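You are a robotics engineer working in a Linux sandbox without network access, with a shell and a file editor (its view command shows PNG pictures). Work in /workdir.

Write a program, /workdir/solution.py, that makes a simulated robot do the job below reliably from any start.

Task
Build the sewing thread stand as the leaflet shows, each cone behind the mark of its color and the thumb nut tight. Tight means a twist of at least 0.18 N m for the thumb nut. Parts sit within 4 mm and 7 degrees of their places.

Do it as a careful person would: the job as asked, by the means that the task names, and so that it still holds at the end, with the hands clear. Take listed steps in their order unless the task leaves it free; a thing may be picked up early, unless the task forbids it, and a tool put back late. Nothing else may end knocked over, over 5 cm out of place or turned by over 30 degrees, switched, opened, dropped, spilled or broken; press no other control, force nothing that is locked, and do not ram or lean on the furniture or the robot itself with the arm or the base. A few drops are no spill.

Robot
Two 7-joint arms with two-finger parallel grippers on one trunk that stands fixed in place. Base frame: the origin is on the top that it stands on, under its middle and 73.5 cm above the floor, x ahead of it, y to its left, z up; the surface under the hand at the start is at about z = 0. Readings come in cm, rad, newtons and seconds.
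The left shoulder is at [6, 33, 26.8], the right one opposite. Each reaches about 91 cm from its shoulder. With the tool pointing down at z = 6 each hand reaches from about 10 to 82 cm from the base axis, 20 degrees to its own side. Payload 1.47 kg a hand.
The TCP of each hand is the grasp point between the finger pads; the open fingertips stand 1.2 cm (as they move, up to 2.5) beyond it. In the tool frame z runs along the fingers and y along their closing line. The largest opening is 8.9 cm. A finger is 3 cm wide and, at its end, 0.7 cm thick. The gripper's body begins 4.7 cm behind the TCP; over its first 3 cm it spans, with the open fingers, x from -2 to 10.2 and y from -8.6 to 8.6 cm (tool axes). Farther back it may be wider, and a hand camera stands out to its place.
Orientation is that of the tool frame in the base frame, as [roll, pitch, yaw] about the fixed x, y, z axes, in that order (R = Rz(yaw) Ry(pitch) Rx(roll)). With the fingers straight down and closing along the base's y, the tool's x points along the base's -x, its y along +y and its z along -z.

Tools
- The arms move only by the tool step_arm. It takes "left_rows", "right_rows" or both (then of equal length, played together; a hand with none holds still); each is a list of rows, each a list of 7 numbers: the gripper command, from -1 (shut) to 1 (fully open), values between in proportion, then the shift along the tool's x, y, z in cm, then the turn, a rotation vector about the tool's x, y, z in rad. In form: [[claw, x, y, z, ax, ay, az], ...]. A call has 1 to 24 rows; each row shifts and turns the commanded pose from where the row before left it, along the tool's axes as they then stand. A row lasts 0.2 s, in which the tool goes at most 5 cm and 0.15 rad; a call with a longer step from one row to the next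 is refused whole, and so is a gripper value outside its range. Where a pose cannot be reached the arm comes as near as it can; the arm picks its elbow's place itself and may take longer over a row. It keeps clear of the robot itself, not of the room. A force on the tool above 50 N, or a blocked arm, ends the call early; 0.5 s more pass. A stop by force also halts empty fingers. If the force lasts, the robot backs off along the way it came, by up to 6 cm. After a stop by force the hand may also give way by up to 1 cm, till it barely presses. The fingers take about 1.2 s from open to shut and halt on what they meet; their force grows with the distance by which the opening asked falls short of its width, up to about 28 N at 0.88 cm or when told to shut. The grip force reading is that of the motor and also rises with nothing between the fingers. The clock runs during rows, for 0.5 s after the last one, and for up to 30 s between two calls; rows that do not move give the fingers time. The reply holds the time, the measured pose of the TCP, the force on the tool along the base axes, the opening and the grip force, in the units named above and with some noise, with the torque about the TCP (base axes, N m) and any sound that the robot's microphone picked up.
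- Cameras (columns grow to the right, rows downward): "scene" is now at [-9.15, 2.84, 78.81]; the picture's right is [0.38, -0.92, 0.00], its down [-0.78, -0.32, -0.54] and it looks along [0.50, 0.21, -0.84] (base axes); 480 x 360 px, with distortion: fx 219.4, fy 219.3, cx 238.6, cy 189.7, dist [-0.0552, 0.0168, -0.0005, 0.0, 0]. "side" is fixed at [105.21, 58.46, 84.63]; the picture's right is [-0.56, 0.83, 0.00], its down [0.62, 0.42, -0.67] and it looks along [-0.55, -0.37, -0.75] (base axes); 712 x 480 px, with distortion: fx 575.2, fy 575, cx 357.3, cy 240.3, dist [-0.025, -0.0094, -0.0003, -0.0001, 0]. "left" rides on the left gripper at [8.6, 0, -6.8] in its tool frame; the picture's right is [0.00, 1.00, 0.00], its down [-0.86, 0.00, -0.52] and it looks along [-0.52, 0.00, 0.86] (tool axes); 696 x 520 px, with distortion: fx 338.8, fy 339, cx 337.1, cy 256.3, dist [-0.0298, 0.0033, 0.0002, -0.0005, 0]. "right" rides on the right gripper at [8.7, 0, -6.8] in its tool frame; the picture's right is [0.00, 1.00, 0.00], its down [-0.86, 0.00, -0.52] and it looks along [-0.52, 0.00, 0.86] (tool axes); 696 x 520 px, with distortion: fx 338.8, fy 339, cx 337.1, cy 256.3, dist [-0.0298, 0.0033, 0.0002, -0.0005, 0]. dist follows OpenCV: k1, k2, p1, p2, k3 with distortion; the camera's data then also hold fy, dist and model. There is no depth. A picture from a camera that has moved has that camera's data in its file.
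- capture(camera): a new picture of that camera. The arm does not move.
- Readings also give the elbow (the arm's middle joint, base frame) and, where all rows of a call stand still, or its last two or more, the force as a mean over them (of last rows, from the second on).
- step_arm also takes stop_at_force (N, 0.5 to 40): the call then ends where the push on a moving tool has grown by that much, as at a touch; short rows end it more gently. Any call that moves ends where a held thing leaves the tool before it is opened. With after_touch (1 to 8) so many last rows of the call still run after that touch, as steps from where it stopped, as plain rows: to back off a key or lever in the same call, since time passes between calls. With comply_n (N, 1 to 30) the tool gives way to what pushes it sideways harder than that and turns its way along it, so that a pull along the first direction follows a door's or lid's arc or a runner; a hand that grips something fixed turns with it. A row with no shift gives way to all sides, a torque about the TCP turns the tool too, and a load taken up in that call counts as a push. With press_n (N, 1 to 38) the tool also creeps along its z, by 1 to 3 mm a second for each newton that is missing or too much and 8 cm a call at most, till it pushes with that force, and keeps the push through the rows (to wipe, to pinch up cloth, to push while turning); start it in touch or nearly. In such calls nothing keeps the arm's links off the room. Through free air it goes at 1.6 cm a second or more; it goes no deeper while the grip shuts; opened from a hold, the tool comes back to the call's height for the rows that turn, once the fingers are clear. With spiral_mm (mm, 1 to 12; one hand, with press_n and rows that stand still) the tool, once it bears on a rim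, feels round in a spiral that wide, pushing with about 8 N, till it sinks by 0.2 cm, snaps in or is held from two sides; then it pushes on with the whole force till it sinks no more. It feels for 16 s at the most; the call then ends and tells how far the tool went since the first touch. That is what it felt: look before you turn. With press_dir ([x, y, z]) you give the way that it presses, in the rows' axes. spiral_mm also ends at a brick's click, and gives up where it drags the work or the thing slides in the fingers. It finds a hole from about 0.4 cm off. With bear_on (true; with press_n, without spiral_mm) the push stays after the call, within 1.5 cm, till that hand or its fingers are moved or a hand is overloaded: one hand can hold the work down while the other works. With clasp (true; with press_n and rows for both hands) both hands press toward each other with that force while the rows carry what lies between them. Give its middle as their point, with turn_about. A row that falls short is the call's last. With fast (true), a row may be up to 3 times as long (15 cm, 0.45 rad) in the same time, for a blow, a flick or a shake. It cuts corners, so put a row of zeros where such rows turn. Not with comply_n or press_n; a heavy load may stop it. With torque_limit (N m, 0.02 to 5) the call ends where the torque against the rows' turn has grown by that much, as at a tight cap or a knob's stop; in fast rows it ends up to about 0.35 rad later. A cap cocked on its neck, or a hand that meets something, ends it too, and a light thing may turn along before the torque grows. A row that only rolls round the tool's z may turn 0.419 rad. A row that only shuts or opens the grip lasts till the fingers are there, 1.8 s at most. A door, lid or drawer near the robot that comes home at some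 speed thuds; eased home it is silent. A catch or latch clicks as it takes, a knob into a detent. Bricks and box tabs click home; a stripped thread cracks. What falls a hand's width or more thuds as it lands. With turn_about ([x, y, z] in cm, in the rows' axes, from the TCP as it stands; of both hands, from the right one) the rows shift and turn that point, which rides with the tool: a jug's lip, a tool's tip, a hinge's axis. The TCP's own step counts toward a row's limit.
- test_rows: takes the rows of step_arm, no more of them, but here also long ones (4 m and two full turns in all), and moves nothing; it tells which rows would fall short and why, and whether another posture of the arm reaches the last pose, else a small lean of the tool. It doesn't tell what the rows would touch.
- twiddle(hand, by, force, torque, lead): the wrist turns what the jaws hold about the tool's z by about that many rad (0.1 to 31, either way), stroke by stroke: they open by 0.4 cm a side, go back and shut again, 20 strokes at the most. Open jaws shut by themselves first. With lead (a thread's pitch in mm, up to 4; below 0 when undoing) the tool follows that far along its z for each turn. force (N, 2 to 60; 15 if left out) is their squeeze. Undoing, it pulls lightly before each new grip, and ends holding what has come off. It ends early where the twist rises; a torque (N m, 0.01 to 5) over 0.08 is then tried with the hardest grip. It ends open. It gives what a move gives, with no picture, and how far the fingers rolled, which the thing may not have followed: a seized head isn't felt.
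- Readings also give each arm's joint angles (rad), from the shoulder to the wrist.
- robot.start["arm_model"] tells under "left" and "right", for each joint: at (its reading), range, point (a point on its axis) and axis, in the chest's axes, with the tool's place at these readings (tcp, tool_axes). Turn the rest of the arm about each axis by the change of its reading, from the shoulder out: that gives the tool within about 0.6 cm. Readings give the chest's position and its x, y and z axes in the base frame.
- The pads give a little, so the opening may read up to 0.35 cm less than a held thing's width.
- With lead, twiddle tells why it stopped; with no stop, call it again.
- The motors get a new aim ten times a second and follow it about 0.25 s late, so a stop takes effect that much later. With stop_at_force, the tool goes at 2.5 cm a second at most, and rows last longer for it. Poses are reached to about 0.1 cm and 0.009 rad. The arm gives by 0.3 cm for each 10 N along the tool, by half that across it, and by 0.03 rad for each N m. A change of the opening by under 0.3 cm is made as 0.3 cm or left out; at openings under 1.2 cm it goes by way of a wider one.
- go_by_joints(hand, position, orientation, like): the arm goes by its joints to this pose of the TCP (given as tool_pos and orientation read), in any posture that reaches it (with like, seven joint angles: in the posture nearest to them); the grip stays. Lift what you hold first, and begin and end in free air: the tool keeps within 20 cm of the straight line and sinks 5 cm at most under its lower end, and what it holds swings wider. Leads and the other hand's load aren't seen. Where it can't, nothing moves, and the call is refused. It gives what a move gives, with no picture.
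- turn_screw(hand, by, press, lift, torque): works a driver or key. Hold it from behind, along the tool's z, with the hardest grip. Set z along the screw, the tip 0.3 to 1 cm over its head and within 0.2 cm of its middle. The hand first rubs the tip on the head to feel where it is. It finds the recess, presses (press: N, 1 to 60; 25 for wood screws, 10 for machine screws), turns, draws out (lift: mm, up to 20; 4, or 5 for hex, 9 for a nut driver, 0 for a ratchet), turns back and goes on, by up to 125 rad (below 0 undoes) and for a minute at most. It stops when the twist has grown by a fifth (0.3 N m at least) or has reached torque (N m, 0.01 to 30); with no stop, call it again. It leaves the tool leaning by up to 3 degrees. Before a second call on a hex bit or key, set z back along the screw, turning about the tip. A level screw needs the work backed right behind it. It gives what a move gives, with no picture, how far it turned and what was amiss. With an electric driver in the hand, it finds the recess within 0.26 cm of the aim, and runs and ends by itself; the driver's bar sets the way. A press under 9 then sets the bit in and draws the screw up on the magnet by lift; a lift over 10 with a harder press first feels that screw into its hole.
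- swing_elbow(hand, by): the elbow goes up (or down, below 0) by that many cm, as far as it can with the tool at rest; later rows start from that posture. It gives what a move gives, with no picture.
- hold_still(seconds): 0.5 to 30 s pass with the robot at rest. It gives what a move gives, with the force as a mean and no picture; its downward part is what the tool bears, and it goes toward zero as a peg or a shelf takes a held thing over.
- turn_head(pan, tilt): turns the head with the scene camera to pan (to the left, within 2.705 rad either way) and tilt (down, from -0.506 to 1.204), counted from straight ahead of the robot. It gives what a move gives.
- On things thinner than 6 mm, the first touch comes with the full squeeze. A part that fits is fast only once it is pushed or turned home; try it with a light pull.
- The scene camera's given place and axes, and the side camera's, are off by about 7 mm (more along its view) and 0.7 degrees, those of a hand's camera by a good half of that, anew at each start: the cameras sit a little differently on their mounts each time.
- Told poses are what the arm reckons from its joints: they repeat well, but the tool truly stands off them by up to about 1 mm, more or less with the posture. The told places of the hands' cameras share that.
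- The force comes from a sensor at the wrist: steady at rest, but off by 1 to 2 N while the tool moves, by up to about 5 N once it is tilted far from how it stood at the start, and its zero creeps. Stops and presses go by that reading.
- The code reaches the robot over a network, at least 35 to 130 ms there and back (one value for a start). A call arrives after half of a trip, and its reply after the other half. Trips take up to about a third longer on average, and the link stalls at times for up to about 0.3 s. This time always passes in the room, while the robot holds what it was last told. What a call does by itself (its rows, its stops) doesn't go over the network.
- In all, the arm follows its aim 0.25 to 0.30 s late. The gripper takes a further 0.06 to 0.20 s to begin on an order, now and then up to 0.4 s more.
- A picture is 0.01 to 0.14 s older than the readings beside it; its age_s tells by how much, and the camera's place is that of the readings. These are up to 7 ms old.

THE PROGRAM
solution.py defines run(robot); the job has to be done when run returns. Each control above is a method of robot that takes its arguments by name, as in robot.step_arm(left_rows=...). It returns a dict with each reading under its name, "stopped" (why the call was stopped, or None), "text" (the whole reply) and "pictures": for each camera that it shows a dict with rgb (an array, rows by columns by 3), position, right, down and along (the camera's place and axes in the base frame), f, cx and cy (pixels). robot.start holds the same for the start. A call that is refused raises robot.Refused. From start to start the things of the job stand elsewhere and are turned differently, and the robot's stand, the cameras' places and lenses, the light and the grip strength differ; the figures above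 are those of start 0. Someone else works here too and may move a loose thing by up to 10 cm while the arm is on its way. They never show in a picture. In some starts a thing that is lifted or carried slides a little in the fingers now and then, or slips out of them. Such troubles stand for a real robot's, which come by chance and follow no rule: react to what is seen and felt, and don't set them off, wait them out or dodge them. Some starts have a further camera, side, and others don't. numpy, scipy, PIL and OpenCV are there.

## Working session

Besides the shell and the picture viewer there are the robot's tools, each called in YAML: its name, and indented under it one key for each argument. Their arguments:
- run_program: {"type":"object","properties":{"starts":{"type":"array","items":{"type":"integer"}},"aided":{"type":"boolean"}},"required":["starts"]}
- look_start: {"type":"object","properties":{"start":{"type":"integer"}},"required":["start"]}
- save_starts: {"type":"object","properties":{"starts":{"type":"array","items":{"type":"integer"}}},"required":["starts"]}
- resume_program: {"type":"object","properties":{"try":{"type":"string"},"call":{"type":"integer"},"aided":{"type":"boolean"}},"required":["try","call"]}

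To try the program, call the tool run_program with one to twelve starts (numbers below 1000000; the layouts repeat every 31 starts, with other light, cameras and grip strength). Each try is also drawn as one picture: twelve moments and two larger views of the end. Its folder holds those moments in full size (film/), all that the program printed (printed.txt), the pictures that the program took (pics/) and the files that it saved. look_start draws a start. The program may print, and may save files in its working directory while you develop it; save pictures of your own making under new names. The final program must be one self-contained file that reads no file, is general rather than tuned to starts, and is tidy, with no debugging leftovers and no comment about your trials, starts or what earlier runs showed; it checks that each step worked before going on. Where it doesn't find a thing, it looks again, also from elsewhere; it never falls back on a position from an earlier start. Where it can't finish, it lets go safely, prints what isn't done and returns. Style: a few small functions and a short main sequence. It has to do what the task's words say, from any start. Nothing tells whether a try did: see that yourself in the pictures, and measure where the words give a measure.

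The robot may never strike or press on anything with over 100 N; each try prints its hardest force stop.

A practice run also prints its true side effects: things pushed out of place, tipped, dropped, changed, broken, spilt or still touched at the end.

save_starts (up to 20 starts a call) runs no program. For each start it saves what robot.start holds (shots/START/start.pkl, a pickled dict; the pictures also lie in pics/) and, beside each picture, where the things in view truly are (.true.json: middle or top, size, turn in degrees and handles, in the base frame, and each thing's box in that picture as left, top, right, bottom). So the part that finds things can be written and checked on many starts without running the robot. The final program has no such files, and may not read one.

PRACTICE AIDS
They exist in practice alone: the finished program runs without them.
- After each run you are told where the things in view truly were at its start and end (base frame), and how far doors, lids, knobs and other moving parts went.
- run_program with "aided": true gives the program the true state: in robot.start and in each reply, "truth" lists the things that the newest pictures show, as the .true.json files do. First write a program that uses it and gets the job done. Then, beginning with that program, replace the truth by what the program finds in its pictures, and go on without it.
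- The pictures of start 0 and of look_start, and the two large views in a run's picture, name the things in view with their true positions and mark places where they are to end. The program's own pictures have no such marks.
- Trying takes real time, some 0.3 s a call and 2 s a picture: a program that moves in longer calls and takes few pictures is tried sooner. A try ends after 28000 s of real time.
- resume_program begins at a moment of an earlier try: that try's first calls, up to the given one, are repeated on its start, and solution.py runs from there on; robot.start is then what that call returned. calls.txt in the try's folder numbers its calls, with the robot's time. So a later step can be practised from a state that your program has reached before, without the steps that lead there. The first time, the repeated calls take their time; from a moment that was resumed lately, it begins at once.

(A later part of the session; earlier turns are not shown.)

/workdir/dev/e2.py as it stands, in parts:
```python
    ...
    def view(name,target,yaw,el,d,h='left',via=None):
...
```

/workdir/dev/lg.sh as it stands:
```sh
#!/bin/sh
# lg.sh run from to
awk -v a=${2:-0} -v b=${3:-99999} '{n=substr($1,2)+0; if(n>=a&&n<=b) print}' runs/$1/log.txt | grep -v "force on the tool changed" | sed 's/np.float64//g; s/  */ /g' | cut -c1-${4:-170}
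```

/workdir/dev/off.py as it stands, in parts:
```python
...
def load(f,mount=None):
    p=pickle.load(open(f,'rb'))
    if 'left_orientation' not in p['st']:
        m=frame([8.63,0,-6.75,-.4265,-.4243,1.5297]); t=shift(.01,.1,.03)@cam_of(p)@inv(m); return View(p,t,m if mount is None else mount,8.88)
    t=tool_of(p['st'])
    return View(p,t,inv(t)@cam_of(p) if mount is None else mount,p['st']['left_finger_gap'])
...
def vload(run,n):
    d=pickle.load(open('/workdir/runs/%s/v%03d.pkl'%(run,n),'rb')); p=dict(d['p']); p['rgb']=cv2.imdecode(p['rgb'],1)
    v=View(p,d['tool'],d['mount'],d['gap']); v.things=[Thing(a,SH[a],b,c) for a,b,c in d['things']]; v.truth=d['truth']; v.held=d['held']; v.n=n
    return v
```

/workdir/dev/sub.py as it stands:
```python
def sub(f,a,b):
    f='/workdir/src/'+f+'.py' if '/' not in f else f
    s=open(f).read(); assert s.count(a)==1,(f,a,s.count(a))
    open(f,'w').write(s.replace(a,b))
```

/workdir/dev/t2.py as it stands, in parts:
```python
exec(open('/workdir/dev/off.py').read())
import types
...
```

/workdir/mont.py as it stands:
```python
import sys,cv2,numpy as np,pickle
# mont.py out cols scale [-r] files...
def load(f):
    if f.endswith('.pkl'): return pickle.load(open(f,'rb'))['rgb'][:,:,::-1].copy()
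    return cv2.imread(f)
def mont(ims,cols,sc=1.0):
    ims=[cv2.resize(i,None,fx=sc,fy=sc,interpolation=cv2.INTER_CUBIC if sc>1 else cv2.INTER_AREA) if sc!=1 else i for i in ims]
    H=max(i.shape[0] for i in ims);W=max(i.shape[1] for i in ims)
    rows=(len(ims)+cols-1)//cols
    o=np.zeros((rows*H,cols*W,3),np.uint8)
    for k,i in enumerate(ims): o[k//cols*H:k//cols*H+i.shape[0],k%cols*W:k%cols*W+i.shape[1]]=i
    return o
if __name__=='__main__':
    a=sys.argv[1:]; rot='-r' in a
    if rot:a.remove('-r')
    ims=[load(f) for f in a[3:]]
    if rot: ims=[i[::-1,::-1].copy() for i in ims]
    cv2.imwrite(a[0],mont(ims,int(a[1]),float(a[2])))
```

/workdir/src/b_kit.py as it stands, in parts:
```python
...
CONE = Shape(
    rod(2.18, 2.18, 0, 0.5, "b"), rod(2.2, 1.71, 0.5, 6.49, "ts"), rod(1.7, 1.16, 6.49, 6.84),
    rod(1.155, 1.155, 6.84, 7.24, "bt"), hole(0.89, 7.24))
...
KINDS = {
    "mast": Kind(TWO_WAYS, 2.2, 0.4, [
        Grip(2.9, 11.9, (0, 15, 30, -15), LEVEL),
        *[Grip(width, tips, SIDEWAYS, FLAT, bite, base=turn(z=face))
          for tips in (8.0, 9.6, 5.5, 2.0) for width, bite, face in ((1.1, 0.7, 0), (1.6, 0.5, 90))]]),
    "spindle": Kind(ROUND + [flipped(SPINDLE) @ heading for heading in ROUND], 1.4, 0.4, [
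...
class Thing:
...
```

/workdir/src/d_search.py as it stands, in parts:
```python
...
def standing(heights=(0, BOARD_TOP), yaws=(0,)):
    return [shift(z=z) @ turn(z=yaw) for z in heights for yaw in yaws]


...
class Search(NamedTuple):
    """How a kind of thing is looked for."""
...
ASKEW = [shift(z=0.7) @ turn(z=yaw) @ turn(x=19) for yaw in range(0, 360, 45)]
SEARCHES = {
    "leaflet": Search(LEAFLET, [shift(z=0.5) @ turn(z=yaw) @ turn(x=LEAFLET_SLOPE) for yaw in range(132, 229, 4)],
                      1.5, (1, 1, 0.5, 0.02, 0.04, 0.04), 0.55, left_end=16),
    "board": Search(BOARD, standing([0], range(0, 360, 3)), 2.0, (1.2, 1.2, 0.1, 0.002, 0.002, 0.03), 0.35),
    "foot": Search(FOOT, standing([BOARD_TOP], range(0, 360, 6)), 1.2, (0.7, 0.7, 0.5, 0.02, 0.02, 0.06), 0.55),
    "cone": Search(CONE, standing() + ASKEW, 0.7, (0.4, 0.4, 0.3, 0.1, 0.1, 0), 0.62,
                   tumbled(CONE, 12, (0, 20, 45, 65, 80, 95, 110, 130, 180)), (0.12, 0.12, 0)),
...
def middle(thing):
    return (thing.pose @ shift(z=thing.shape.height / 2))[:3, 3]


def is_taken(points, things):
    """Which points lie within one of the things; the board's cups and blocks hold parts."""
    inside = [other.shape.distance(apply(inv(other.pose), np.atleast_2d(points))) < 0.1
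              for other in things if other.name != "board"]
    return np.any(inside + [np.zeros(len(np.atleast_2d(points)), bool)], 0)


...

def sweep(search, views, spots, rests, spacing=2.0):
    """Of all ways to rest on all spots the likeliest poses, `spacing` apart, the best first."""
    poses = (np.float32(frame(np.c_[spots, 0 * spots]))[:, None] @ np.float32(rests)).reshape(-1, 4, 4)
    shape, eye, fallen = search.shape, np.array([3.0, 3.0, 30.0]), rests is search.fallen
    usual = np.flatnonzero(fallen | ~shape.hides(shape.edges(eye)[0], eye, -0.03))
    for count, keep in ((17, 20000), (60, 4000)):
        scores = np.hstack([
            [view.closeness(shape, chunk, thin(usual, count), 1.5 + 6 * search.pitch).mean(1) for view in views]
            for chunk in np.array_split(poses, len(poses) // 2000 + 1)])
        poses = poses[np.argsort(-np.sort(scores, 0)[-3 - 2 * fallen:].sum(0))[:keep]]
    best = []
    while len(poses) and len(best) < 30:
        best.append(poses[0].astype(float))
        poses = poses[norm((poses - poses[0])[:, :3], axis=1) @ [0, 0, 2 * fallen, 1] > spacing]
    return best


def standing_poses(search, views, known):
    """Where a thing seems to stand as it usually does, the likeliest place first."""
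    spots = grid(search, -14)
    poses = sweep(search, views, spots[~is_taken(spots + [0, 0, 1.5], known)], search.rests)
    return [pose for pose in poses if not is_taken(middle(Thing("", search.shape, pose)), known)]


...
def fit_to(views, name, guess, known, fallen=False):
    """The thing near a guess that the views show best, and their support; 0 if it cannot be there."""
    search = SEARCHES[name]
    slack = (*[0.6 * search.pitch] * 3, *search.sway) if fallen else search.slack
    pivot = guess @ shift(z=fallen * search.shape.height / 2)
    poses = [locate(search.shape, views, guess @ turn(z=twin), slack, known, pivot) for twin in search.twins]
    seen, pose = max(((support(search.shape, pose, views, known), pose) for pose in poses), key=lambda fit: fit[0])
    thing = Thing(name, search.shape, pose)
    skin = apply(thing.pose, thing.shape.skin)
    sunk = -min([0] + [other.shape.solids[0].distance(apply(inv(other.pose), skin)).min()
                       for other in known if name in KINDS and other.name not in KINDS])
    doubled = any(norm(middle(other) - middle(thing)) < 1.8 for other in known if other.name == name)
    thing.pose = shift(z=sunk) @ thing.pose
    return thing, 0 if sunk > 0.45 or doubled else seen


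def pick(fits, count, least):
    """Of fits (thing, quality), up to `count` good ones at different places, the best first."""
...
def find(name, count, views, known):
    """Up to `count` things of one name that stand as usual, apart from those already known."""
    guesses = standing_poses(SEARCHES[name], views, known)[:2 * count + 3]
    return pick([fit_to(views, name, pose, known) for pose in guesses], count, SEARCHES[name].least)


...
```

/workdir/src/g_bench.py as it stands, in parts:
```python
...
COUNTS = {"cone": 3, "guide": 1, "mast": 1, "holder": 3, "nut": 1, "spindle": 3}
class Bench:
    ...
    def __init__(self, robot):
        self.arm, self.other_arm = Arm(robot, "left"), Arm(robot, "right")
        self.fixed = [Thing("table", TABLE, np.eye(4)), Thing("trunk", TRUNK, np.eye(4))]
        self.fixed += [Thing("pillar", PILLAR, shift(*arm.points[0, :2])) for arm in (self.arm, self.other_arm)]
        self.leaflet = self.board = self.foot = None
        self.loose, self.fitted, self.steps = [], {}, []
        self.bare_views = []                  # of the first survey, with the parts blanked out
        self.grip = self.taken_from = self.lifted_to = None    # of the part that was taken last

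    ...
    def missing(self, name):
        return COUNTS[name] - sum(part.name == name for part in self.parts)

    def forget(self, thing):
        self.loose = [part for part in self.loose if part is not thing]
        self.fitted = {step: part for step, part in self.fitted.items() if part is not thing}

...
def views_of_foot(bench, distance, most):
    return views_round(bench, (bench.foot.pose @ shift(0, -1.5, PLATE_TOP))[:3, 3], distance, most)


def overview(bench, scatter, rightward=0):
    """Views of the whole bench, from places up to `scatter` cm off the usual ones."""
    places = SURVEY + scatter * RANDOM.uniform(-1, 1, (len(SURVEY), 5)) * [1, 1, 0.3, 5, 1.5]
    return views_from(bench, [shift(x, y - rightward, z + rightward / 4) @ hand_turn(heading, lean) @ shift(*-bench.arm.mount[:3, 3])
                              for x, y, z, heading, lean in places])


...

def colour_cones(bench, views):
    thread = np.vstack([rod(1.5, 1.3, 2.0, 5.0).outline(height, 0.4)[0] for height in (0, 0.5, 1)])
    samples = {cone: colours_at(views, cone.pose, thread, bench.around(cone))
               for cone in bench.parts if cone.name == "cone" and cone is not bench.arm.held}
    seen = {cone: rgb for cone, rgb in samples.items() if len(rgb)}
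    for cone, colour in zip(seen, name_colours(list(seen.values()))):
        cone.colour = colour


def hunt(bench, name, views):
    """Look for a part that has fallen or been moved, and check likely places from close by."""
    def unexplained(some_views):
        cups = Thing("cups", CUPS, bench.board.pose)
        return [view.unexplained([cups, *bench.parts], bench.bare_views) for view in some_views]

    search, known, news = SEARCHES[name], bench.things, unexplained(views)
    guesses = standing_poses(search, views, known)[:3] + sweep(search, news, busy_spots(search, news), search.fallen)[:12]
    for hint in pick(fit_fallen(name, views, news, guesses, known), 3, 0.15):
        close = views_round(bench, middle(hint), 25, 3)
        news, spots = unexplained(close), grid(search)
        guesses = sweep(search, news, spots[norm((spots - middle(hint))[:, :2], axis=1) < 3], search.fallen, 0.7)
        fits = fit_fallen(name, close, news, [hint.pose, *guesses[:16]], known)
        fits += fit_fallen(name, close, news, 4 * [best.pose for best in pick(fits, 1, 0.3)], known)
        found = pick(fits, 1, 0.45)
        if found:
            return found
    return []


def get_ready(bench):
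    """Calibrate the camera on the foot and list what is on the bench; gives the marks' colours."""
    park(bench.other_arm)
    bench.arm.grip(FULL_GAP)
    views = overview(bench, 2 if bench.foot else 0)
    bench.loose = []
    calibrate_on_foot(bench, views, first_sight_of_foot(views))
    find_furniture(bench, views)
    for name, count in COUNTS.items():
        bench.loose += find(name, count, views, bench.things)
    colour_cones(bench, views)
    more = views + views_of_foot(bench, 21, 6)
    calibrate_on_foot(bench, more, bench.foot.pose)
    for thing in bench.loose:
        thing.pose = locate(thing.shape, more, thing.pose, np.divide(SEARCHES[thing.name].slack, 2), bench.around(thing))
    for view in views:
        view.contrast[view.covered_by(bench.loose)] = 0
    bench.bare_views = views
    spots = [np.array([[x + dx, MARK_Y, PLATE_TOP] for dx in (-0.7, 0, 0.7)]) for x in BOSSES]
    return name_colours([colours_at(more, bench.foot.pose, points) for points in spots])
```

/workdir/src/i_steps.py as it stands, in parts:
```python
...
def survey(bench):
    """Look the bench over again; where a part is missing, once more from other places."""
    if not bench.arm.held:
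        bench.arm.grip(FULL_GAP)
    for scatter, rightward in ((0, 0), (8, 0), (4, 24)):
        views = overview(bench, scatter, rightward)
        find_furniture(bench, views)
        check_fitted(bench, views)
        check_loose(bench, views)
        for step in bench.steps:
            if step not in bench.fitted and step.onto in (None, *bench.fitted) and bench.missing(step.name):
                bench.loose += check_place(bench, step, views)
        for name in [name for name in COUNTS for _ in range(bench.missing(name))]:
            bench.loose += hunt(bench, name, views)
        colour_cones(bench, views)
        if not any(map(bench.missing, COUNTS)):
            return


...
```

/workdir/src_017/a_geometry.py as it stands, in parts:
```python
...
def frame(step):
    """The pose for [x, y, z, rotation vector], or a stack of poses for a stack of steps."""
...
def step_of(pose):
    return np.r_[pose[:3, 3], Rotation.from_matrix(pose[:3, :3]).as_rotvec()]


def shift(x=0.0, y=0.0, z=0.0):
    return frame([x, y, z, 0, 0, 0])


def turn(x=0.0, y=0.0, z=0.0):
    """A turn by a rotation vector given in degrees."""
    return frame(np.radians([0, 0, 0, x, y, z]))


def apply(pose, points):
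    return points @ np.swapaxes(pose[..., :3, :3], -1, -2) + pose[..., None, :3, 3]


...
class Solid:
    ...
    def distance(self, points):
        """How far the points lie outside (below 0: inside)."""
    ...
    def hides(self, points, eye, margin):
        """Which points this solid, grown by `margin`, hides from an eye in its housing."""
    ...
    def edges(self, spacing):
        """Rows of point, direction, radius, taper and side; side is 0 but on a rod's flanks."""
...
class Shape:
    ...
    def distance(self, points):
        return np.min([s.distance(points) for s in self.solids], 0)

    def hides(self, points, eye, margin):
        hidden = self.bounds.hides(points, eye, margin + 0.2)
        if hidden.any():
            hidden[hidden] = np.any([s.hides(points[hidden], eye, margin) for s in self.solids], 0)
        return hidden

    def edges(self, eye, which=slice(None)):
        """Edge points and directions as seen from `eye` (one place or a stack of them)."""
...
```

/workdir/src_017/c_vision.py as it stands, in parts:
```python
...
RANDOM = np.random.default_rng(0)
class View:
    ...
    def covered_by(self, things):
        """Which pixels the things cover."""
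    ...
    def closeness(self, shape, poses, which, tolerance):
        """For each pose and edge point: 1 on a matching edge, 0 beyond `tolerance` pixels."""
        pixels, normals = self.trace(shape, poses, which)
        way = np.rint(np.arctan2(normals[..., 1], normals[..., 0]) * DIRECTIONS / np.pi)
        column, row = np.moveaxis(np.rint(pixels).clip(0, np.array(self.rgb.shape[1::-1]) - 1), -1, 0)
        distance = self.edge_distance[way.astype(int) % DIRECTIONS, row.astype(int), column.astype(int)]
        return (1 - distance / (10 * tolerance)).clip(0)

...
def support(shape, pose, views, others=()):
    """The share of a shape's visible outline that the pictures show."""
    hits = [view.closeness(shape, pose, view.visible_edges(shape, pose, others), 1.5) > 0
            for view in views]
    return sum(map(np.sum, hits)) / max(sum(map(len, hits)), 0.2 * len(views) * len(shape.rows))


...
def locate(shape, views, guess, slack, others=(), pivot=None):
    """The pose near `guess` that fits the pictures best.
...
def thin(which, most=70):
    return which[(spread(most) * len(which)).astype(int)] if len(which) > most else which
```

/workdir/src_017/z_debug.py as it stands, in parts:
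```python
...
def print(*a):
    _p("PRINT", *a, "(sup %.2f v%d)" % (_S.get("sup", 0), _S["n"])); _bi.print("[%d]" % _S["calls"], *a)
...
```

View /workdir/pics/v.png

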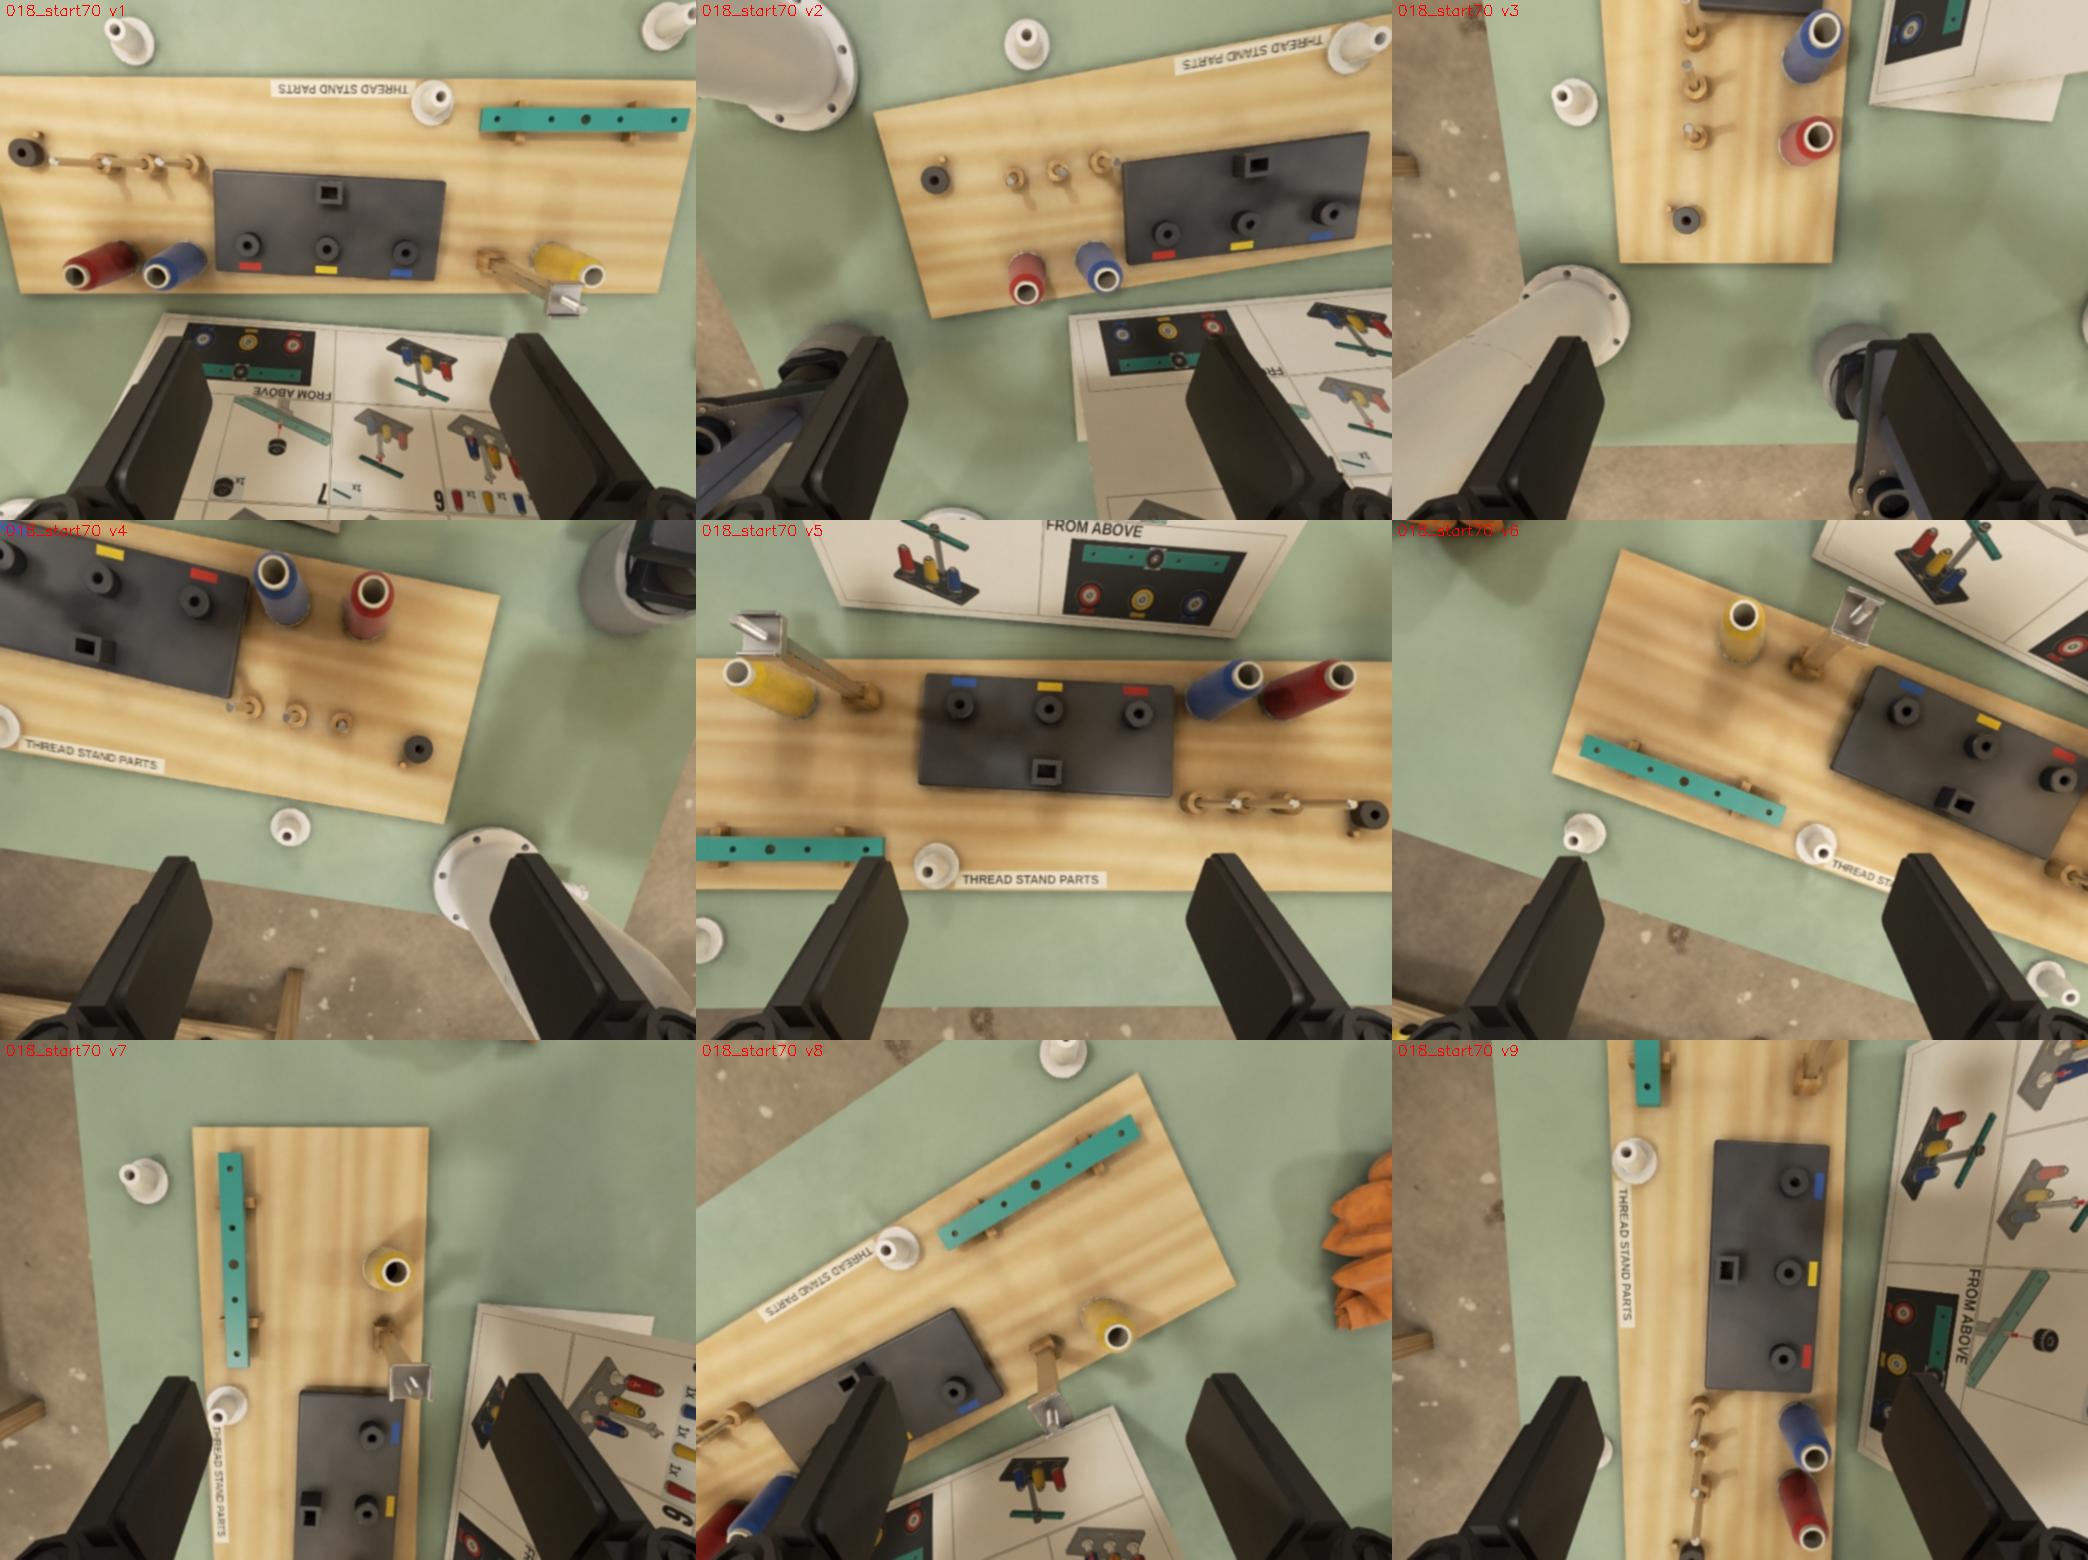

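```bash
cd /workdir && dev/lg.sh 018_start58 0 60 260 | head -14; cat dev/t2.py; cat > dev/t18.py <<'EOF'
# first survey from logged views
exec(open('/workdir/dev/off.py').read())
run,name=sys.argv[1:3]
V=[vload(run,n) for n in range(1,10)]; r=vload(run,10); r2=vload(run,16)
for ref in (r,r2):
  for v in V: v.mount=ref.mount
  known=[t for t in ref.things if t.name not in KINDS or list(COUNTS).index(t.name)<list(COUNTS).index(name)]
  G=standing_poses(SEARCHES[name],V,known)
  for g in G[:10]:
    t,q=fit_to(V,name,g,known); print(step_of(g),'->',step_of(t.pose),'%.2f %.2f'%(q,support(t.shape,t.pose,V,known)))
  print()
EOF
OMP_NUM_THREADS=1 python dev/t18.py 018_start70 guide; OMP_NUM_THREADS=1 python dev/t18.py 018_start58 cone
```

```text
[30 38s] find foot 1 [([49.5, 13.9, 1.5], 0, (0.82))]
[30 38s] calib [8.273, 0.122, -5.847, -0.424, -0.427, 1.523] err(mm) [ 0.4 1. -2.4] tilt 0.1/0 [0.82 0.88 0. 0.76 0.9 0.85 0.78 0.92 0.89]
[30 38s] find leaflet 1 [([52.0, -0.2, 0.4], 60, (0.94))]
[30 38s] find board 1 [([49.8, 17.3, -0.3], 0, (0.52))]
[30 38s] find cone 3 [([32.0, 9.6, 0.7], 0, (0.94)), ([23.6, 10.8, 0.7], 1, (0.87))]
[30 38s] find guide 1 [([74.2, 25.0, 1.8], 1, (0.94))]
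[30 38s] find mast 1 [([66.8, 9.9, 0.7], 0, (0.65))]
[30 38s] find holder 3 [([33.9, 27.0, 0.7], 0, (0.9)), ([51.8, 25.8, 0.7], 1, (0.8)), ([88.8, 16.4, 0.6], 17, (0.68))]
[30 38s] find nut 1 [([19.5, 19.0, 0.7], 1, (0.88))]
[30 38s] find spindle 3 [([29.3, 20.0, 0.8], 1, (0.71)), ([33.7, 20.2, 0.8], 1, (0.65)), ([24.6, 19.9, 0.8], 1, (0.55))]
[59 109s] calib [8.419, 0.054, -6.025, -0.427, -0.427, 1.522] err(mm) [ 0.5 1.2 -0.2] tilt 0.1/0 [0.82 0.88 0. 0.81 0.9 0.85 0.78 0.93 0.88 0.85 0.86 0.77 0.85 0.84 0.92]
[59 109s] TAKE left mast [66.82 9.96 0.87] grip 0 open 4.9 hand 0 tilt 0 lean 0 head 1
exec(open('/workdir/dev/off.py').read())
import types
for d in [f'runs/011_start{s}' for s in sys.argv[1].split(',')]:
    T=pickle.load(open(d+'/truth.pkl','rb')); t0=time.time()
    V=[load(d+'/v%d.pkl'%i) for i in range(7)]
    for v in V: v.mount=V[0].mount
    b=Bench(types.SimpleNamespace(start=pickle.load(open('shots/'+d[14:]+'/start.pkl','rb'))))
    calibrate_on_foot(b,V,first_sight_of_foot(V)); find_furniture(b,V); [b.loose.extend(find(n,c,V,b.things)) for n,c in COUNTS.items()]; colour_cones(b,V); o=''
    for t in b.things[4:]:
        tt=[x for x in T if {'cone':'mini','board':'parts board'}.get(t.name,t.name) in x['name'] and t.colour in x['name']]
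        e=min([norm((middle(t)-x['centre'])[:2]) for x in tt] or [0]); o+=' %s%.2f%s'%(t.name[0],support(t.shape,t.pose,V,b.around(t)),'' if e<.3 or t.name in('foot','leaflet') else '(%.1f)'%e)
    print(d[9:],len(b.loose),o,'%.0fs'%(time.time()-t0),flush=True)
[46.6 25.6  2.1  0.   0.   0. ] -> [47.32 25.58  1.23 -0.   -0.02 -0.02] 0.33 0.33
[53.8 25.6  2.1  0.   0.   0. ] -> [53.43 25.58  1.64 -0.   -0.01 -0.04] 0.33 0.33
[50.2 25.6  2.1  0.   0.   0. ] -> [50.2  25.43  1.68 -0.   -0.02 -0.02] 0.35 0.35
[43.9 25.6  2.1  0.   0.   0. ] -> [44.42 25.58  1.43 -0.01 -0.   -0.01] 0.31 0.31
[56.5 25.6  2.1  0.   0.   0. ] -> [55.27 25.56  1.77  0.    0.   -0.04] 0.33 0.33
[62.8  23.8   2.1   0.    0.    2.97] -> [62.67 24.02  2.3   0.01 -0.    2.97] 0.25 0.25
[75.4  22.    2.1   0.    0.    3.05] -> [75.02 22.46  2.24  0.01 -0.04  3.13] 0.96 0.96
[43.9 -0.5  2.1  0.   0.   0. ] -> [44.   -0.68  3.49  0.   -0.    0.  ] 0.00 0.26
[59.2 25.6  2.1  0.   0.   0. ] -> [58.74 25.47  1.98  0.   -0.   -0.06] 0.29 0.29
[41.2 25.6  2.1  0.   0.   0. ] -> [41.79 25.74  1.66  0.01  0.    0.02] 0.24 0.24

[46.6 25.6  2.1  0.   0.   0. ] -> [46.96 25.95  1.62  0.01  0.01  0.  ] 0.31 0.31
[53.8 25.6  2.1  0.   0.   0. ] -> [53.42 25.56  1.46 -0.01 -0.01 -0.04] 0.33 0.33
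[49.3 25.6  2.1  0.   0.   0. ] -> [49.1  25.43  1.56 -0.01 -0.01 -0.01] 0.32 0.32
[43.9 25.6  2.1  0.   0.   0. ] -> [44.43 25.82  1.32  0.    0.    0.02] 0.29 0.29
[56.5 25.6  2.1  0.   0.   0. ] -> [56.26 25.47  1.81  0.01 -0.01 -0.05] 0.35 0.35
[62.8  23.8   2.1   0.    0.    2.97] -> [62.65 23.98  2.34  0.03 -0.    2.97] 0.26 0.26
[75.4  22.    2.1   0.    0.    3.05] -> [75.03 22.45  2.11  0.01 -0.04  3.13] 0.96 0.96
[43.9 -0.5  2.1  0.   0.   0. ] -> [43.56 -0.8   2.79  0.01  0.01 -0.06] 0.00 0.26
[41.2 25.6  2.1  0.   0.   0. ] -> [42.48 25.65  1.99  0.    0.    0.02] 0.22 0.22
[35.8   1.3   2.1   0.    0.    2.79] -> [36.03  0.96  4.14  0.01  0.01  2.78] 0.00 0.18

[32.3  9.8  0.9  0.   0.   0. ] -> [31.98  9.62  0.68  0.   -0.    0.  ] 0.94 0.94
[23.2 10.5  0.   0.   0.   0. ] -> [23.6  10.78  0.7  -0.01  0.    0.  ] 0.87 0.87
[23.9   8.4   0.7   0.    0.52  3.1 ] -> [23.54  9.34  1.15  0.02  0.34  3.12] 0.64 0.53
[33.7   7.7   0.7   0.16 -0.39 -2.33] -> [33.09  7.78  1.34  0.07 -0.39 -2.34] 0.67 0.54
[30.2   7.7   0.7   0.16  0.39  2.33] -> [30.32  7.74  1.43  0.15  0.43  2.33] 0.60 0.52
[85.5  11.2   0.7   0.31 -0.13 -0.78] -> [85.37 10.61  1.12  0.22 -0.11 -0.78] 0.58 0.42
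[25.3  12.6   0.7   0.31 -0.13 -0.78] -> [24.91 11.79  1.17  0.2  -0.12 -0.79] 0.00 0.47
[30.2  11.2   0.7   0.31  0.13  0.78] -> [31.04 10.69  1.1   0.2   0.06  0.78] 0.61 0.54
[85.5   7.7   0.7   0.16 -0.39 -2.33] -> [85.43  8.35  1.17  0.15 -0.3  -2.34] 0.73 0.61
[51.9  25.9   0.7   0.33  0.    0.  ] -> [51.76 25.84  1.15  0.24 -0.01 -0.  ] 0.32 0.32

[23.9   8.4   0.7   0.    0.52  3.1 ] -> [23.81  9.57  1.09  0.04 -0.29 -3.12] 0.65 0.63
[23.9 10.5  0.   0.   0.   0. ] -> [23.66 10.86  0.7   0.01 -0.    0.  ] 0.77 0.84
[32.3  9.1  0.   0.   0.   0. ] -> [31.97  9.6   0.86 -0.   -0.    0.  ] 0.90 0.90
[33.7   7.7   0.7   0.16 -0.39 -2.33] -> [33.43  7.91  1.37  0.13 -0.4  -2.33] 0.64 0.62
[30.2   7.7   0.7   0.16  0.39  2.33] -> [30.3   8.41  1.3   0.19  0.32  2.33] 0.59 0.57
[84.1  9.8  0.9  0.   0.   0. ] -> [84.34  9.44  0.88 -0.02 -0.04  0.  ] 0.72 0.72
[33.7  11.2   0.7   0.31 -0.13 -0.78] -> [33.26 10.46  1.14  0.19 -0.13 -0.79] 0.63 0.62
[25.3  12.6   0.7   0.31 -0.13 -0.78] -> [24.9  11.92  1.19  0.22 -0.11 -0.78] 0.55 0.55
[51.9 25.2  0.   0.   0.   0. ] -> [51.95 25.48  0.83  0.02 -0.09  0.  ] 0.00 0.29
[21.1  10.5   0.7   0.26  0.26  1.56] -> [22.25 10.53  1.12  0.12  0.19  1.57] 0.71 0.66
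```

```bash
cd /workdir && cat > /tmp/p3.py <<'EOF'
exec(open('/workdir/dev/sub.py').read())
s=open('/workdir/src/d_search.py').read()
a=s.index('def sweep('); b=s.index('def standing_poses')
s=s[:a]+'''def leeway_of(search, fallen):
    """How far a pose from the grid may be off, and the point of the thing that it then turns about."""
    slack = (*[0.6 * search.pitch] * 3, *search.sway) if fallen else search.slack
    return slack, shift(z=fallen * search.shape.height / 2)


def sweep(search, views, spots, rests, spacing=2.0):
    """Of all ways to rest on all spots the likeliest poses, `spacing` apart, the best first."""
    def ranked(poses, count, tolerance):
        poses = np.float32(poses).reshape(-1, 4, 4)
        scores = np.hstack([[view.closeness(shape, chunk, thin(usual, count), tolerance).mean(1) for view in views]
                            for chunk in np.array_split(poses, len(poses) // 2000 + 1)])
        return poses[np.argsort(-np.sort(scores, 0)[-3 - 2 * fallen:].sum(0))]

    def distinct(poses, count):
        best = []
        while len(poses) and len(best) < count:
            best.append(poses[0].astype(float))
            poses = poses[norm((poses - poses[0])[:, :3], axis=1) @ [0, 0, 2 * fallen, 1] > spacing]
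        return best

    shape, eye, fallen = search.shape, np.array([3.0, 3.0, 30.0]), rests is search.fallen
    usual = np.flatnonzero(fallen | ~shape.hides(shape.edges(eye)[0], eye, -0.03))
    (slack, pivot), rough = leeway_of(search, fallen), 1.5 + 6 * search.pitch
    poses = ranked(np.float32(frame(np.c_[spots, 0 * spots]))[:, None] @ np.float32(rests), 17, rough)
    poses = np.array(distinct(ranked(poses[:20000], 60, rough), 120))[:, None]
    nudges = pivot @ frame(0.6 * RANDOM.normal(size=(100, 6)) * slack) @ inv(pivot)
    return distinct(ranked(poses @ nudges, 60, rough / 2), 30)


'''+s[b:]
open('/workdir/src/d_search.py','w').write(s)
sub('d_search','''    slack = (*[0.6 * search.pitch] * 3, *search.sway) if fallen else search.slack
    pivot = guess @ shift(z=fallen * search.shape.height / 2)
    poses = [locate(search.shape, views, guess @ turn(z=twin), slack, known, pivot) for twin in search.twins]
''','''    slack, pivot = leeway_of(search, fallen)
    poses = [locate(search.shape, views, guess @ turn(z=twin), slack, known, guess @ pivot) for twin in search.twins]
''')
EOF
cp src/d_search.py /tmp/d_old.py; python /tmp/p3.py
cat > dev/t19.py <<'EOF'
# ranks of the true parts in the first survey's sweep. args: old|new part(0/1)
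exec(open('/workdir/dev/off.py').read())
if sys.argv[1]=='old':
    s=open('/tmp/d_old.py').read(); exec(s[s.index('def sweep('):s.index('def standing_poses')])
runs=sorted({r.split('_')[1]:r for r in sorted(os.listdir('/workdir/runs')) if r>'013'}.values())
runs=[r for r in runs if len(sys.argv)<3 or any(r.endswith('start'+a) for a in sys.argv[2:])]
for run in runs:
    V=[vload(run,n) for n in range(1,10)]; ref=vload(run,10); t0=time.time(); o=''
    for v in V: v.mount=ref.mount
    T={(x['name'],tuple(np.round(x['centre'],0))):x for v in V for x in v.truth}
    for name in COUNTS:
        known=[t for t in ref.things if t.name not in KINDS or list(COUNTS).index(t.name)<list(COUNTS).index(name)]
        G=standing_poses(SEARCHES[name],V,known); M=np.array([middle(Thing('',SEARCHES[name].shape,g)) for g in G])
        rk=[]
        for x in T.values():
            if {'cone':'mini'}.get(name,name) in x['name']:
                d=norm((M-x['centre'])[:,:2],axis=1); k=np.flatnonzero(d<1.0); rk.append(int(k[0]) if len(k) else 99)
        o+=' %s%s'%(name[0],','.join(map(str,sorted(rk))))
    print(run,o,'%.0fs'%(time.time()-t0),flush=True)
EOF
(OMP_NUM_THREADS=1 timeout 570 python dev/t19.py old 70 58 50 52 54 56 60 64 67 49 40 41 43 44 45 48 > /tmp/old.txt &  OMP_NUM_THREADS=1 timeout 570 python dev/t19.py new 70 58 50 52 54 56 60 64 67 49 40 41 43 44 45 48 > /tmp/new.txt; wait); paste /tmp/old.txt /tmp/new.txt
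```

```text
017_start40  c0,1,3 g0 m0 h0,1,2 n0 s0,1,3 29s	017_start40  c0,1,2 g0 m0 h0,1,2 n0 s0,1,2 37s
017_start41  c0,1,4 g0 m0 h0,1,2 n0 s0,1,2 30s	017_start41  c0,1,3 g0 m0 h0,1,2 n0 s0,1,2 37s
017_start43  c0,1,3 g0 m0 h0,1,2 n0 s0,1,2 29s	017_start43  c0,1,3 g0 m0 h0,1,2 n0 s0,1,2 36s
017_start44  c0,1,4 g0 m0 h0,1,2 n0 s0,1,2 30s	017_start44  c0,1,2 g0 m0 h0,1,2 n0 s0,1,2 37s
017_start45  c0,2,4 g0 m0 h0,1,2 n0 s0,1,2 29s	017_start45  c0,1,2 g0 m0 h0,1,2 n0 s0,1,2 37s
017_start48  c0,1,2 g0 m0 h0,1,2 n0 s0,1,2 30s	017_start48  c0,1,2 g0 m0 h0,1,2 n0 s0,1,2 38s
018_start49  c0,1,3 g0 m0 h0,1,2 n0 s0,1,2 29s	018_start49  c0,1,2 g0 m0 h0,1,2 n0 s0,1,2 38s
018_start50  c1,4,5 g0 m0 h0,1,2 n0 s0,1,2 29s	018_start50  c0,1,9 g0 m0 h0,1,2 n0 s0,1,2 39s
018_start52  c0,1,2 g0 m0 h0,1,2 n0 s0,1,2 30s	018_start52  c0,1,2 g0 m0 h0,1,2 n0 s0,1,2 40s
018_start54  c0,1,4 g0 m0 h0,1,2 n0 s0,1,2 32s	018_start54  c0,1,2 g0 m0 h0,1,2 n0 s0,1,3 37s
018_start56  c0,1,2 g0 m0 h0,1,3 n0 s0,1,2 31s	018_start56  c0,1,2 g0 m0 h0,1,2 n0 s0,1,2 38s
018_start58  c0,1,10 g1 m0 h0,1,2 n0 s0,1,2 30s	018_start58  c0,1,5 g0 m0 h0,1,2 n0 s0,1,2 38s
018_start60  c0,1,4 g0 m0 h0,1,2 n0 s0,1,2 30s	018_start60  c0,1,2 g0 m0 h0,1,2 n0 s0,1,2 37s
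018_start64  c0,1,2 g0 m0 h0,1,3 n0 s0,1,2 30s	018_start64  c0,1,2 g0 m0 h0,1,2 n0 s0,1,2 38s
018_start67  c0,2,3 g0 m0 h0,1,2 n0 s0,1,2 31s	
018_start70  c1,2,17 g6 m0 h0,1,2 n0 s0,1,2 30s	
```

```bash
cd /workdir && python - <<'EOF'
import json,glob
from collections import Counter
c=Counter()
for s in range(40):
    seen={}
    for f in glob.glob(f'shots/{s}/pics/*.true.json'):
        d=json.load(open(f)); d=d if isinstance(d,list) else d.get('things',d)
        for x in d: seen[(x['name'],tuple(x['centre']))]=x
    for x in seen.values(): c[(x['name'].split()[-1],x.get('tilt'))]+=1
print(sorted(c.items(),key=str))
EOF
sed -n '/^def sweep/,/^def fit_fallen/p' src/d_search.py | tail -62
```

```text
[(('arm', 0), 40), (('board', 0), 41), (('cone', 0), 120), (('foot', 0), 35), (('foot', 1), 5), (('holder', 0), 106), (('holder', 14), 2), (('holder', 15), 3), (('holder', 17), 2), (('holder', 19), 2), (('holder', 22), 2), (('holder', 23), 1), (('holder', 24), 2), (('leaflet', 0), 39), (('mast', 0), 40), (('nut', 0), 40), (('pillowcase', None), 1), (('spindle', 0), 120)]
        best = []
        while len(poses) and len(best) < count:
            best.append(poses[0].astype(float))
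            poses = poses[norm((poses - poses[0])[:, :3], axis=1) @ [0, 0, 2 * fallen, 1] > spacing]
        return best

    shape, eye, fallen = search.shape, np.array([3.0, 3.0, 30.0]), rests is search.fallen
    usual = np.flatnonzero(fallen | ~shape.hides(shape.edges(eye)[0], eye, -0.03))
    (slack, pivot), rough = leeway_of(search, fallen), 1.5 + 6 * search.pitch
    poses = ranked(np.float32(frame(np.c_[spots, 0 * spots]))[:, None] @ np.float32(rests), 17, rough)
    poses = np.array(distinct(ranked(poses[:20000], 60, rough), 120))[:, None]
    nudges = pivot @ frame(0.6 * RANDOM.normal(size=(100, 6)) * slack) @ inv(pivot)
    return distinct(ranked(poses @ nudges, 60, rough / 2), 30)


def standing_poses(search, views, known):
    """Where a thing seems to stand as it usually does, the likeliest place first."""
    spots = grid(search, -14)
    poses = sweep(search, views, spots[~is_taken(spots + [0, 0, 1.5], known)], search.rests)
    return [pose for pose in poses if not is_taken(middle(Thing("", search.shape, pose)), known)]


def busy_spots(search, views):
    """The spots round which most edges gather."""
    spots, heat = grid(search), 0
    for view in views:
        density = cv2.GaussianBlur(view.edge.astype(np.float32), (0, 0), 9)
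        heat += np.sqrt(map_coordinates(density, view.project(shift(z=2.0), spots).T[::-1], order=0))
    return spots[np.argsort(-heat)[:500000 // len(search.fallen)]]


def fit_to(views, name, guess, known, fallen=False):
    """The thing near a guess that the views show best, and their support; 0 if it cannot be there."""
    search = SEARCHES[name]
    slack, pivot = leeway_of(search, fallen)
    poses = [locate(search.shape, views, guess @ turn(z=twin), slack, known, guess @ pivot) for twin in search.twins]
    seen, pose = max(((support(search.shape, pose, views, known), pose) for pose in poses), key=lambda fit: fit[0])
    thing = Thing(name, search.shape, pose)
    skin = apply(thing.pose, thing.shape.skin)
    sunk = -min([0] + [other.shape.solids[0].distance(apply(inv(other.pose), skin)).min()
                       for other in known if name in KINDS and other.name not in KINDS])
    doubled = any(norm(middle(other) - middle(thing)) < 1.8 for other in known if other.name == name)
    thing.pose = shift(z=sunk) @ thing.pose
    return thing, 0 if sunk > 0.45 or doubled else seen


def pick(fits, count, least):
    """Of fits (thing, quality), up to `count` good ones at different places, the best first."""
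    found = []
    for thing, quality in sorted(fits, key=lambda fit: -fit[1]):
        if len(found) < count and quality > least and all(norm(middle(other) - middle(thing)) > 1.8 for other in found):
            found.append(thing)
    return found


def find(name, count, views, known):
    """Up to `count` things of one name that stand as usual, apart from those already known."""
    guesses = standing_poses(SEARCHES[name], views, known)[:2 * count + 3]
    return pick([fit_to(views, name, pose, known) for pose in guesses], count, SEARCHES[name].least)


def fit_fallen(name, views, news, guesses, known):
```

```bash
cd /workdir && cat > /tmp/p4.py <<'EOF'
exec(open('/workdir/dev/sub.py').read())
sub('d_search','''Search(CONE, standing() + ASKEW, 0.7, (0.4, 0.4, 0.3, 0.1, 0.1, 0)''','''Search(CONE, standing(), 0.7, (0.4, 0.4, 0.3, 0.06, 0.06, 0)''')
sub('d_search','''    doubled = any(norm(middle(other) - middle(thing)) < 1.8 for other in known if other.name == name)
''','''    doubled = any(coincide(thing, other) for other in known if other.name == name)
''')
sub('d_search','''all(norm(middle(other) - middle(thing)) > 1.8 for other in found):''','''not any(coincide(thing, other) for other in found):''')
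sub('d_search','''def is_taken(points''','''def coincide(a, b):
    """Whether two things of one kind would take up the same room."""
    inside = b.shape.distance(apply(inv(b.pose) @ a.pose, a.shape.skin)).min() < -0.6
    return inside or norm(middle(a) - middle(b)) < 1.8


def is_taken(points''')
sub('d_search','''[:2 * count + 3]''','''[:4 * count + 4]''')
sub('g_bench','''standing_poses(search, views, known)[:3] + sweep''','''standing_poses(search, views, known)[:6] + sweep''')
sub('g_bench','''    def forget(self, thing):''','''    def missing_names(self):
        return [name for name in COUNTS for _ in range(self.missing(name))]

    def forget(self, thing):''')
sub('g_bench','''    for name, count in COUNTS.items():
        bench.loose += find(name, count, views, bench.things)
    colour_cones(bench, views)
    more = views + views_of_foot(bench, 21, 6)
''','''    find_parts(bench, views)
    if bench.missing_names():
        views += overview(bench, 8)
        find_parts(bench, views)
    colour_cones(bench, views)
    more = views + views_of_foot(bench, 21, 6)
''')
sub('g_bench','''    for view in views:
        view.contrast[view.covered_by(bench.loose)] = 0
    bench.bare_views = views
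''','''    keep_bare_views(bench, views)
''')
sub('g_bench','''def colour_cones(''','''def find_parts(bench, views):
    """The missing parts that stand as usual."""
    for name in filter(bench.missing, COUNTS):
        bench.loose += find(name, bench.missing(name), views, bench.things)


def keep_bare_views(bench, views):
    """Once all parts are known, keep views with them blanked out, to tell later what is new."""
    if not bench.bare_views and not bench.missing_names():
        for view in views:
            view.contrast[view.covered_by(bench.parts)] = 0
        bench.bare_views = views


def colour_cones(''')
sub('g_bench','''        self.bare_views = []                  # of the first survey, with the parts blanked out
''','''        self.bare_views = []
''')
sub('i_steps','''        for name in [name for name in COUNTS for _ in range(bench.missing(name))]:
            bench.loose += hunt(bench, name, views)
        colour_cones(bench, views)
        if not any(map(bench.missing, COUNTS)):
            return
''','''        for name in bench.missing_names():
            bench.loose += hunt(bench, name, views)
        colour_cones(bench, views)
        if not scatter:
            keep_bare_views(bench, views)
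        if not bench.missing_names():
            return
''')
EOF
python /tmp/p4.py; cat > dev/t20.py <<'EOF'
# first survey's find on logged views: quality and error of each part
exec(open('/workdir/dev/off.py').read())
import types
runs=sorted({r.split('_')[1]:r for r in sorted(os.listdir('/workdir/runs')) if r>'013'}.values())
runs=[r for r in runs if any(r.endswith('start'+a) for a in sys.argv[1:])]
for run in runs:
    V=[vload(run,n) for n in range(1,10)]; ref=vload(run,10); t0=time.time(); o=''
    for v in V: v.mount=ref.mount
    T=[x for v in V for x in v.truth]
    known=[t for t in ref.things if t.name not in KINDS]
    for name,c in COUNTS.items():
        G=standing_poses(SEARCHES[name],V,known)[:4*c+4]; F=[fit_to(V,name,g,known) for g in G]; P=pick(F,c+1,0); Q=dict(F); known+=P[:c]; o+=' | '+name[0]
        for t in P:
            e=min(norm(middle(t)-x['centre']) for x in T if {'cone':'mini'}.get(name,name) in x['name']); o+=' %.2f%s'%(Q[t],'' if e<.6 else '(%.0f)'%e)
    print(run[4:],o,'%.0fs'%(time.time()-t0),flush=True)
EOF
(OMP_NUM_THREADS=1 timeout 570 python dev/t20.py 70 58 50 52 54 56 60 64 > /tmp/old.txt &  OMP_NUM_THREADS=1 timeout 570 python dev/t20.py 67 49 40 41 43 44 45 48 > /tmp/new.txt; wait); cat /tmp/old.txt /tmp/new.txt
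```

```text
start50  | c 0.89 0.85 0.77 0.26(24) | g 0.93 0.42(22) | m 0.80 0.30(21) | h 0.93 0.90 0.87 | n 0.82 0.51(6) | s 0.71 0.61 0.48 0.36(11) 58s
start52  | c 0.96 0.88 0.87 0.31(25) | g 0.94 0.35(20) | m 0.71 0.30(21) | h 0.92 0.91 0.88 0.36(22) | n 0.95 0.09(16) | s 0.75 0.74 0.65 0.38(40) 59s
start54  | c 0.91 0.82 0.80 0.42(13) | g 0.95 0.41(3) | m 0.70 0.30(22) | h 0.88 0.83 0.82 | n 0.93 0.06(18) | s 0.63 0.61 0.56 0.45(43) 59s
start56  | c 0.92 0.92 0.84 0.38(21) | g 0.95 0.32(22) | m 0.70 0.30(13) | h 0.91 0.90 0.82 | n 0.97 0.36(12) | s 0.76 0.70 0.66 0.38(41) 58s
start58  | c 0.94 0.89 0.75 0.19(19) | g 0.94 0.28(30) | m 0.65 0.25(19) | h 0.90 0.81 0.80 0.08(9) | n 0.88 0.32(14) | s 0.70 0.67 0.55 0.29(36) 57s
start60  | c 0.97 0.90 0.90 0.40(19) | g 0.95 0.41(4) | m 0.76 0.35(20) | h 0.90 0.89 0.68 0.31(9) | n 0.96 0.38(16) | s 0.73 0.72 0.64 0.31(40) 56s
start64  | c 0.97 0.92 0.88 0.28(24) | g 0.97 0.50(5) | m 0.76 0.29(22) | h 0.95 0.92 0.92 | n 0.96 0.47(8) | s 0.75 0.73 0.71 0.42(39) 60s
start70  | c 0.90 0.86 0.81 0.34(21) | g 0.96 0.39(22) | m 0.74 0.30(19) | h 0.93 0.90 0.89 0.11(23) | n 0.92 0.46(8) | s 0.74 0.71 0.65 0.41(41) 64s
start40  | c 0.92 0.82 0.81 0.26(5) | g 0.94 0.41(6) | m 0.65 0.32(21) | h 0.94 0.88 0.86 | n 0.89 0.39(15) | s 0.72 0.66 0.62 0.36(17) 58s
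start41  | c 0.94 0.93 0.88 0.21(22) | g 0.96 0.32(22) | m 0.79 0.24(2) | h 0.93 0.92 0.89 0.11(10) | n 0.96 0.39(12) | s 0.74 0.73 0.70 0.39(12) 59s
start43  | c 0.92 0.90 0.83 0.24(28) | g 0.95 0.42(5) | m 0.75 0.24(18) | h 0.92 0.90 0.90 | n 0.97 0.44(14) | s 0.75 0.72 0.66 0.39(34) 57s
start44  | c 0.96 0.91 0.83 0.28(24) | g 0.94 0.31(22) | m 0.70 0.25(19) | h 0.91 0.91 0.87 0.28(24) | n 0.95 0.41(11) | s 0.72 0.68 0.67 0.34(42) 57s
start45  | c 0.94 0.92 0.89 0.37(26) | g 0.95 0.41(6) | m 0.77 0.32(21) | h 0.97 0.90 0.85 0.25(5) | n 0.82 0.46(14) | s 0.76 0.73 0.70 0.37(41) 58s
start48  | c 0.96 0.92 0.85 0.25(24) | g 0.96 0.39(3) | m 0.77 0.31(17) | h 0.93 0.92 0.89 | n 0.97 0.49(27) | s 0.73 0.71 0.71 0.33(11) 58s
start49  | c 0.96 0.93 0.87 0.31(12) | g 0.96 0.47(6) | m 0.76 0.25(17) | h 0.93 0.91 0.88 | n 0.95 0.48(12) | s 0.81 0.74 0.72 0.41(43) 61s
start67  | c 0.94 0.88 0.88 0.34(26) | g 0.94 0.35(3) | m 0.73 0.29(21) | h 0.89 0.88 0.88 0.32(24) | n 0.97 0.49(60) | s 0.79 0.72 0.71 0.40(46) 63s
```

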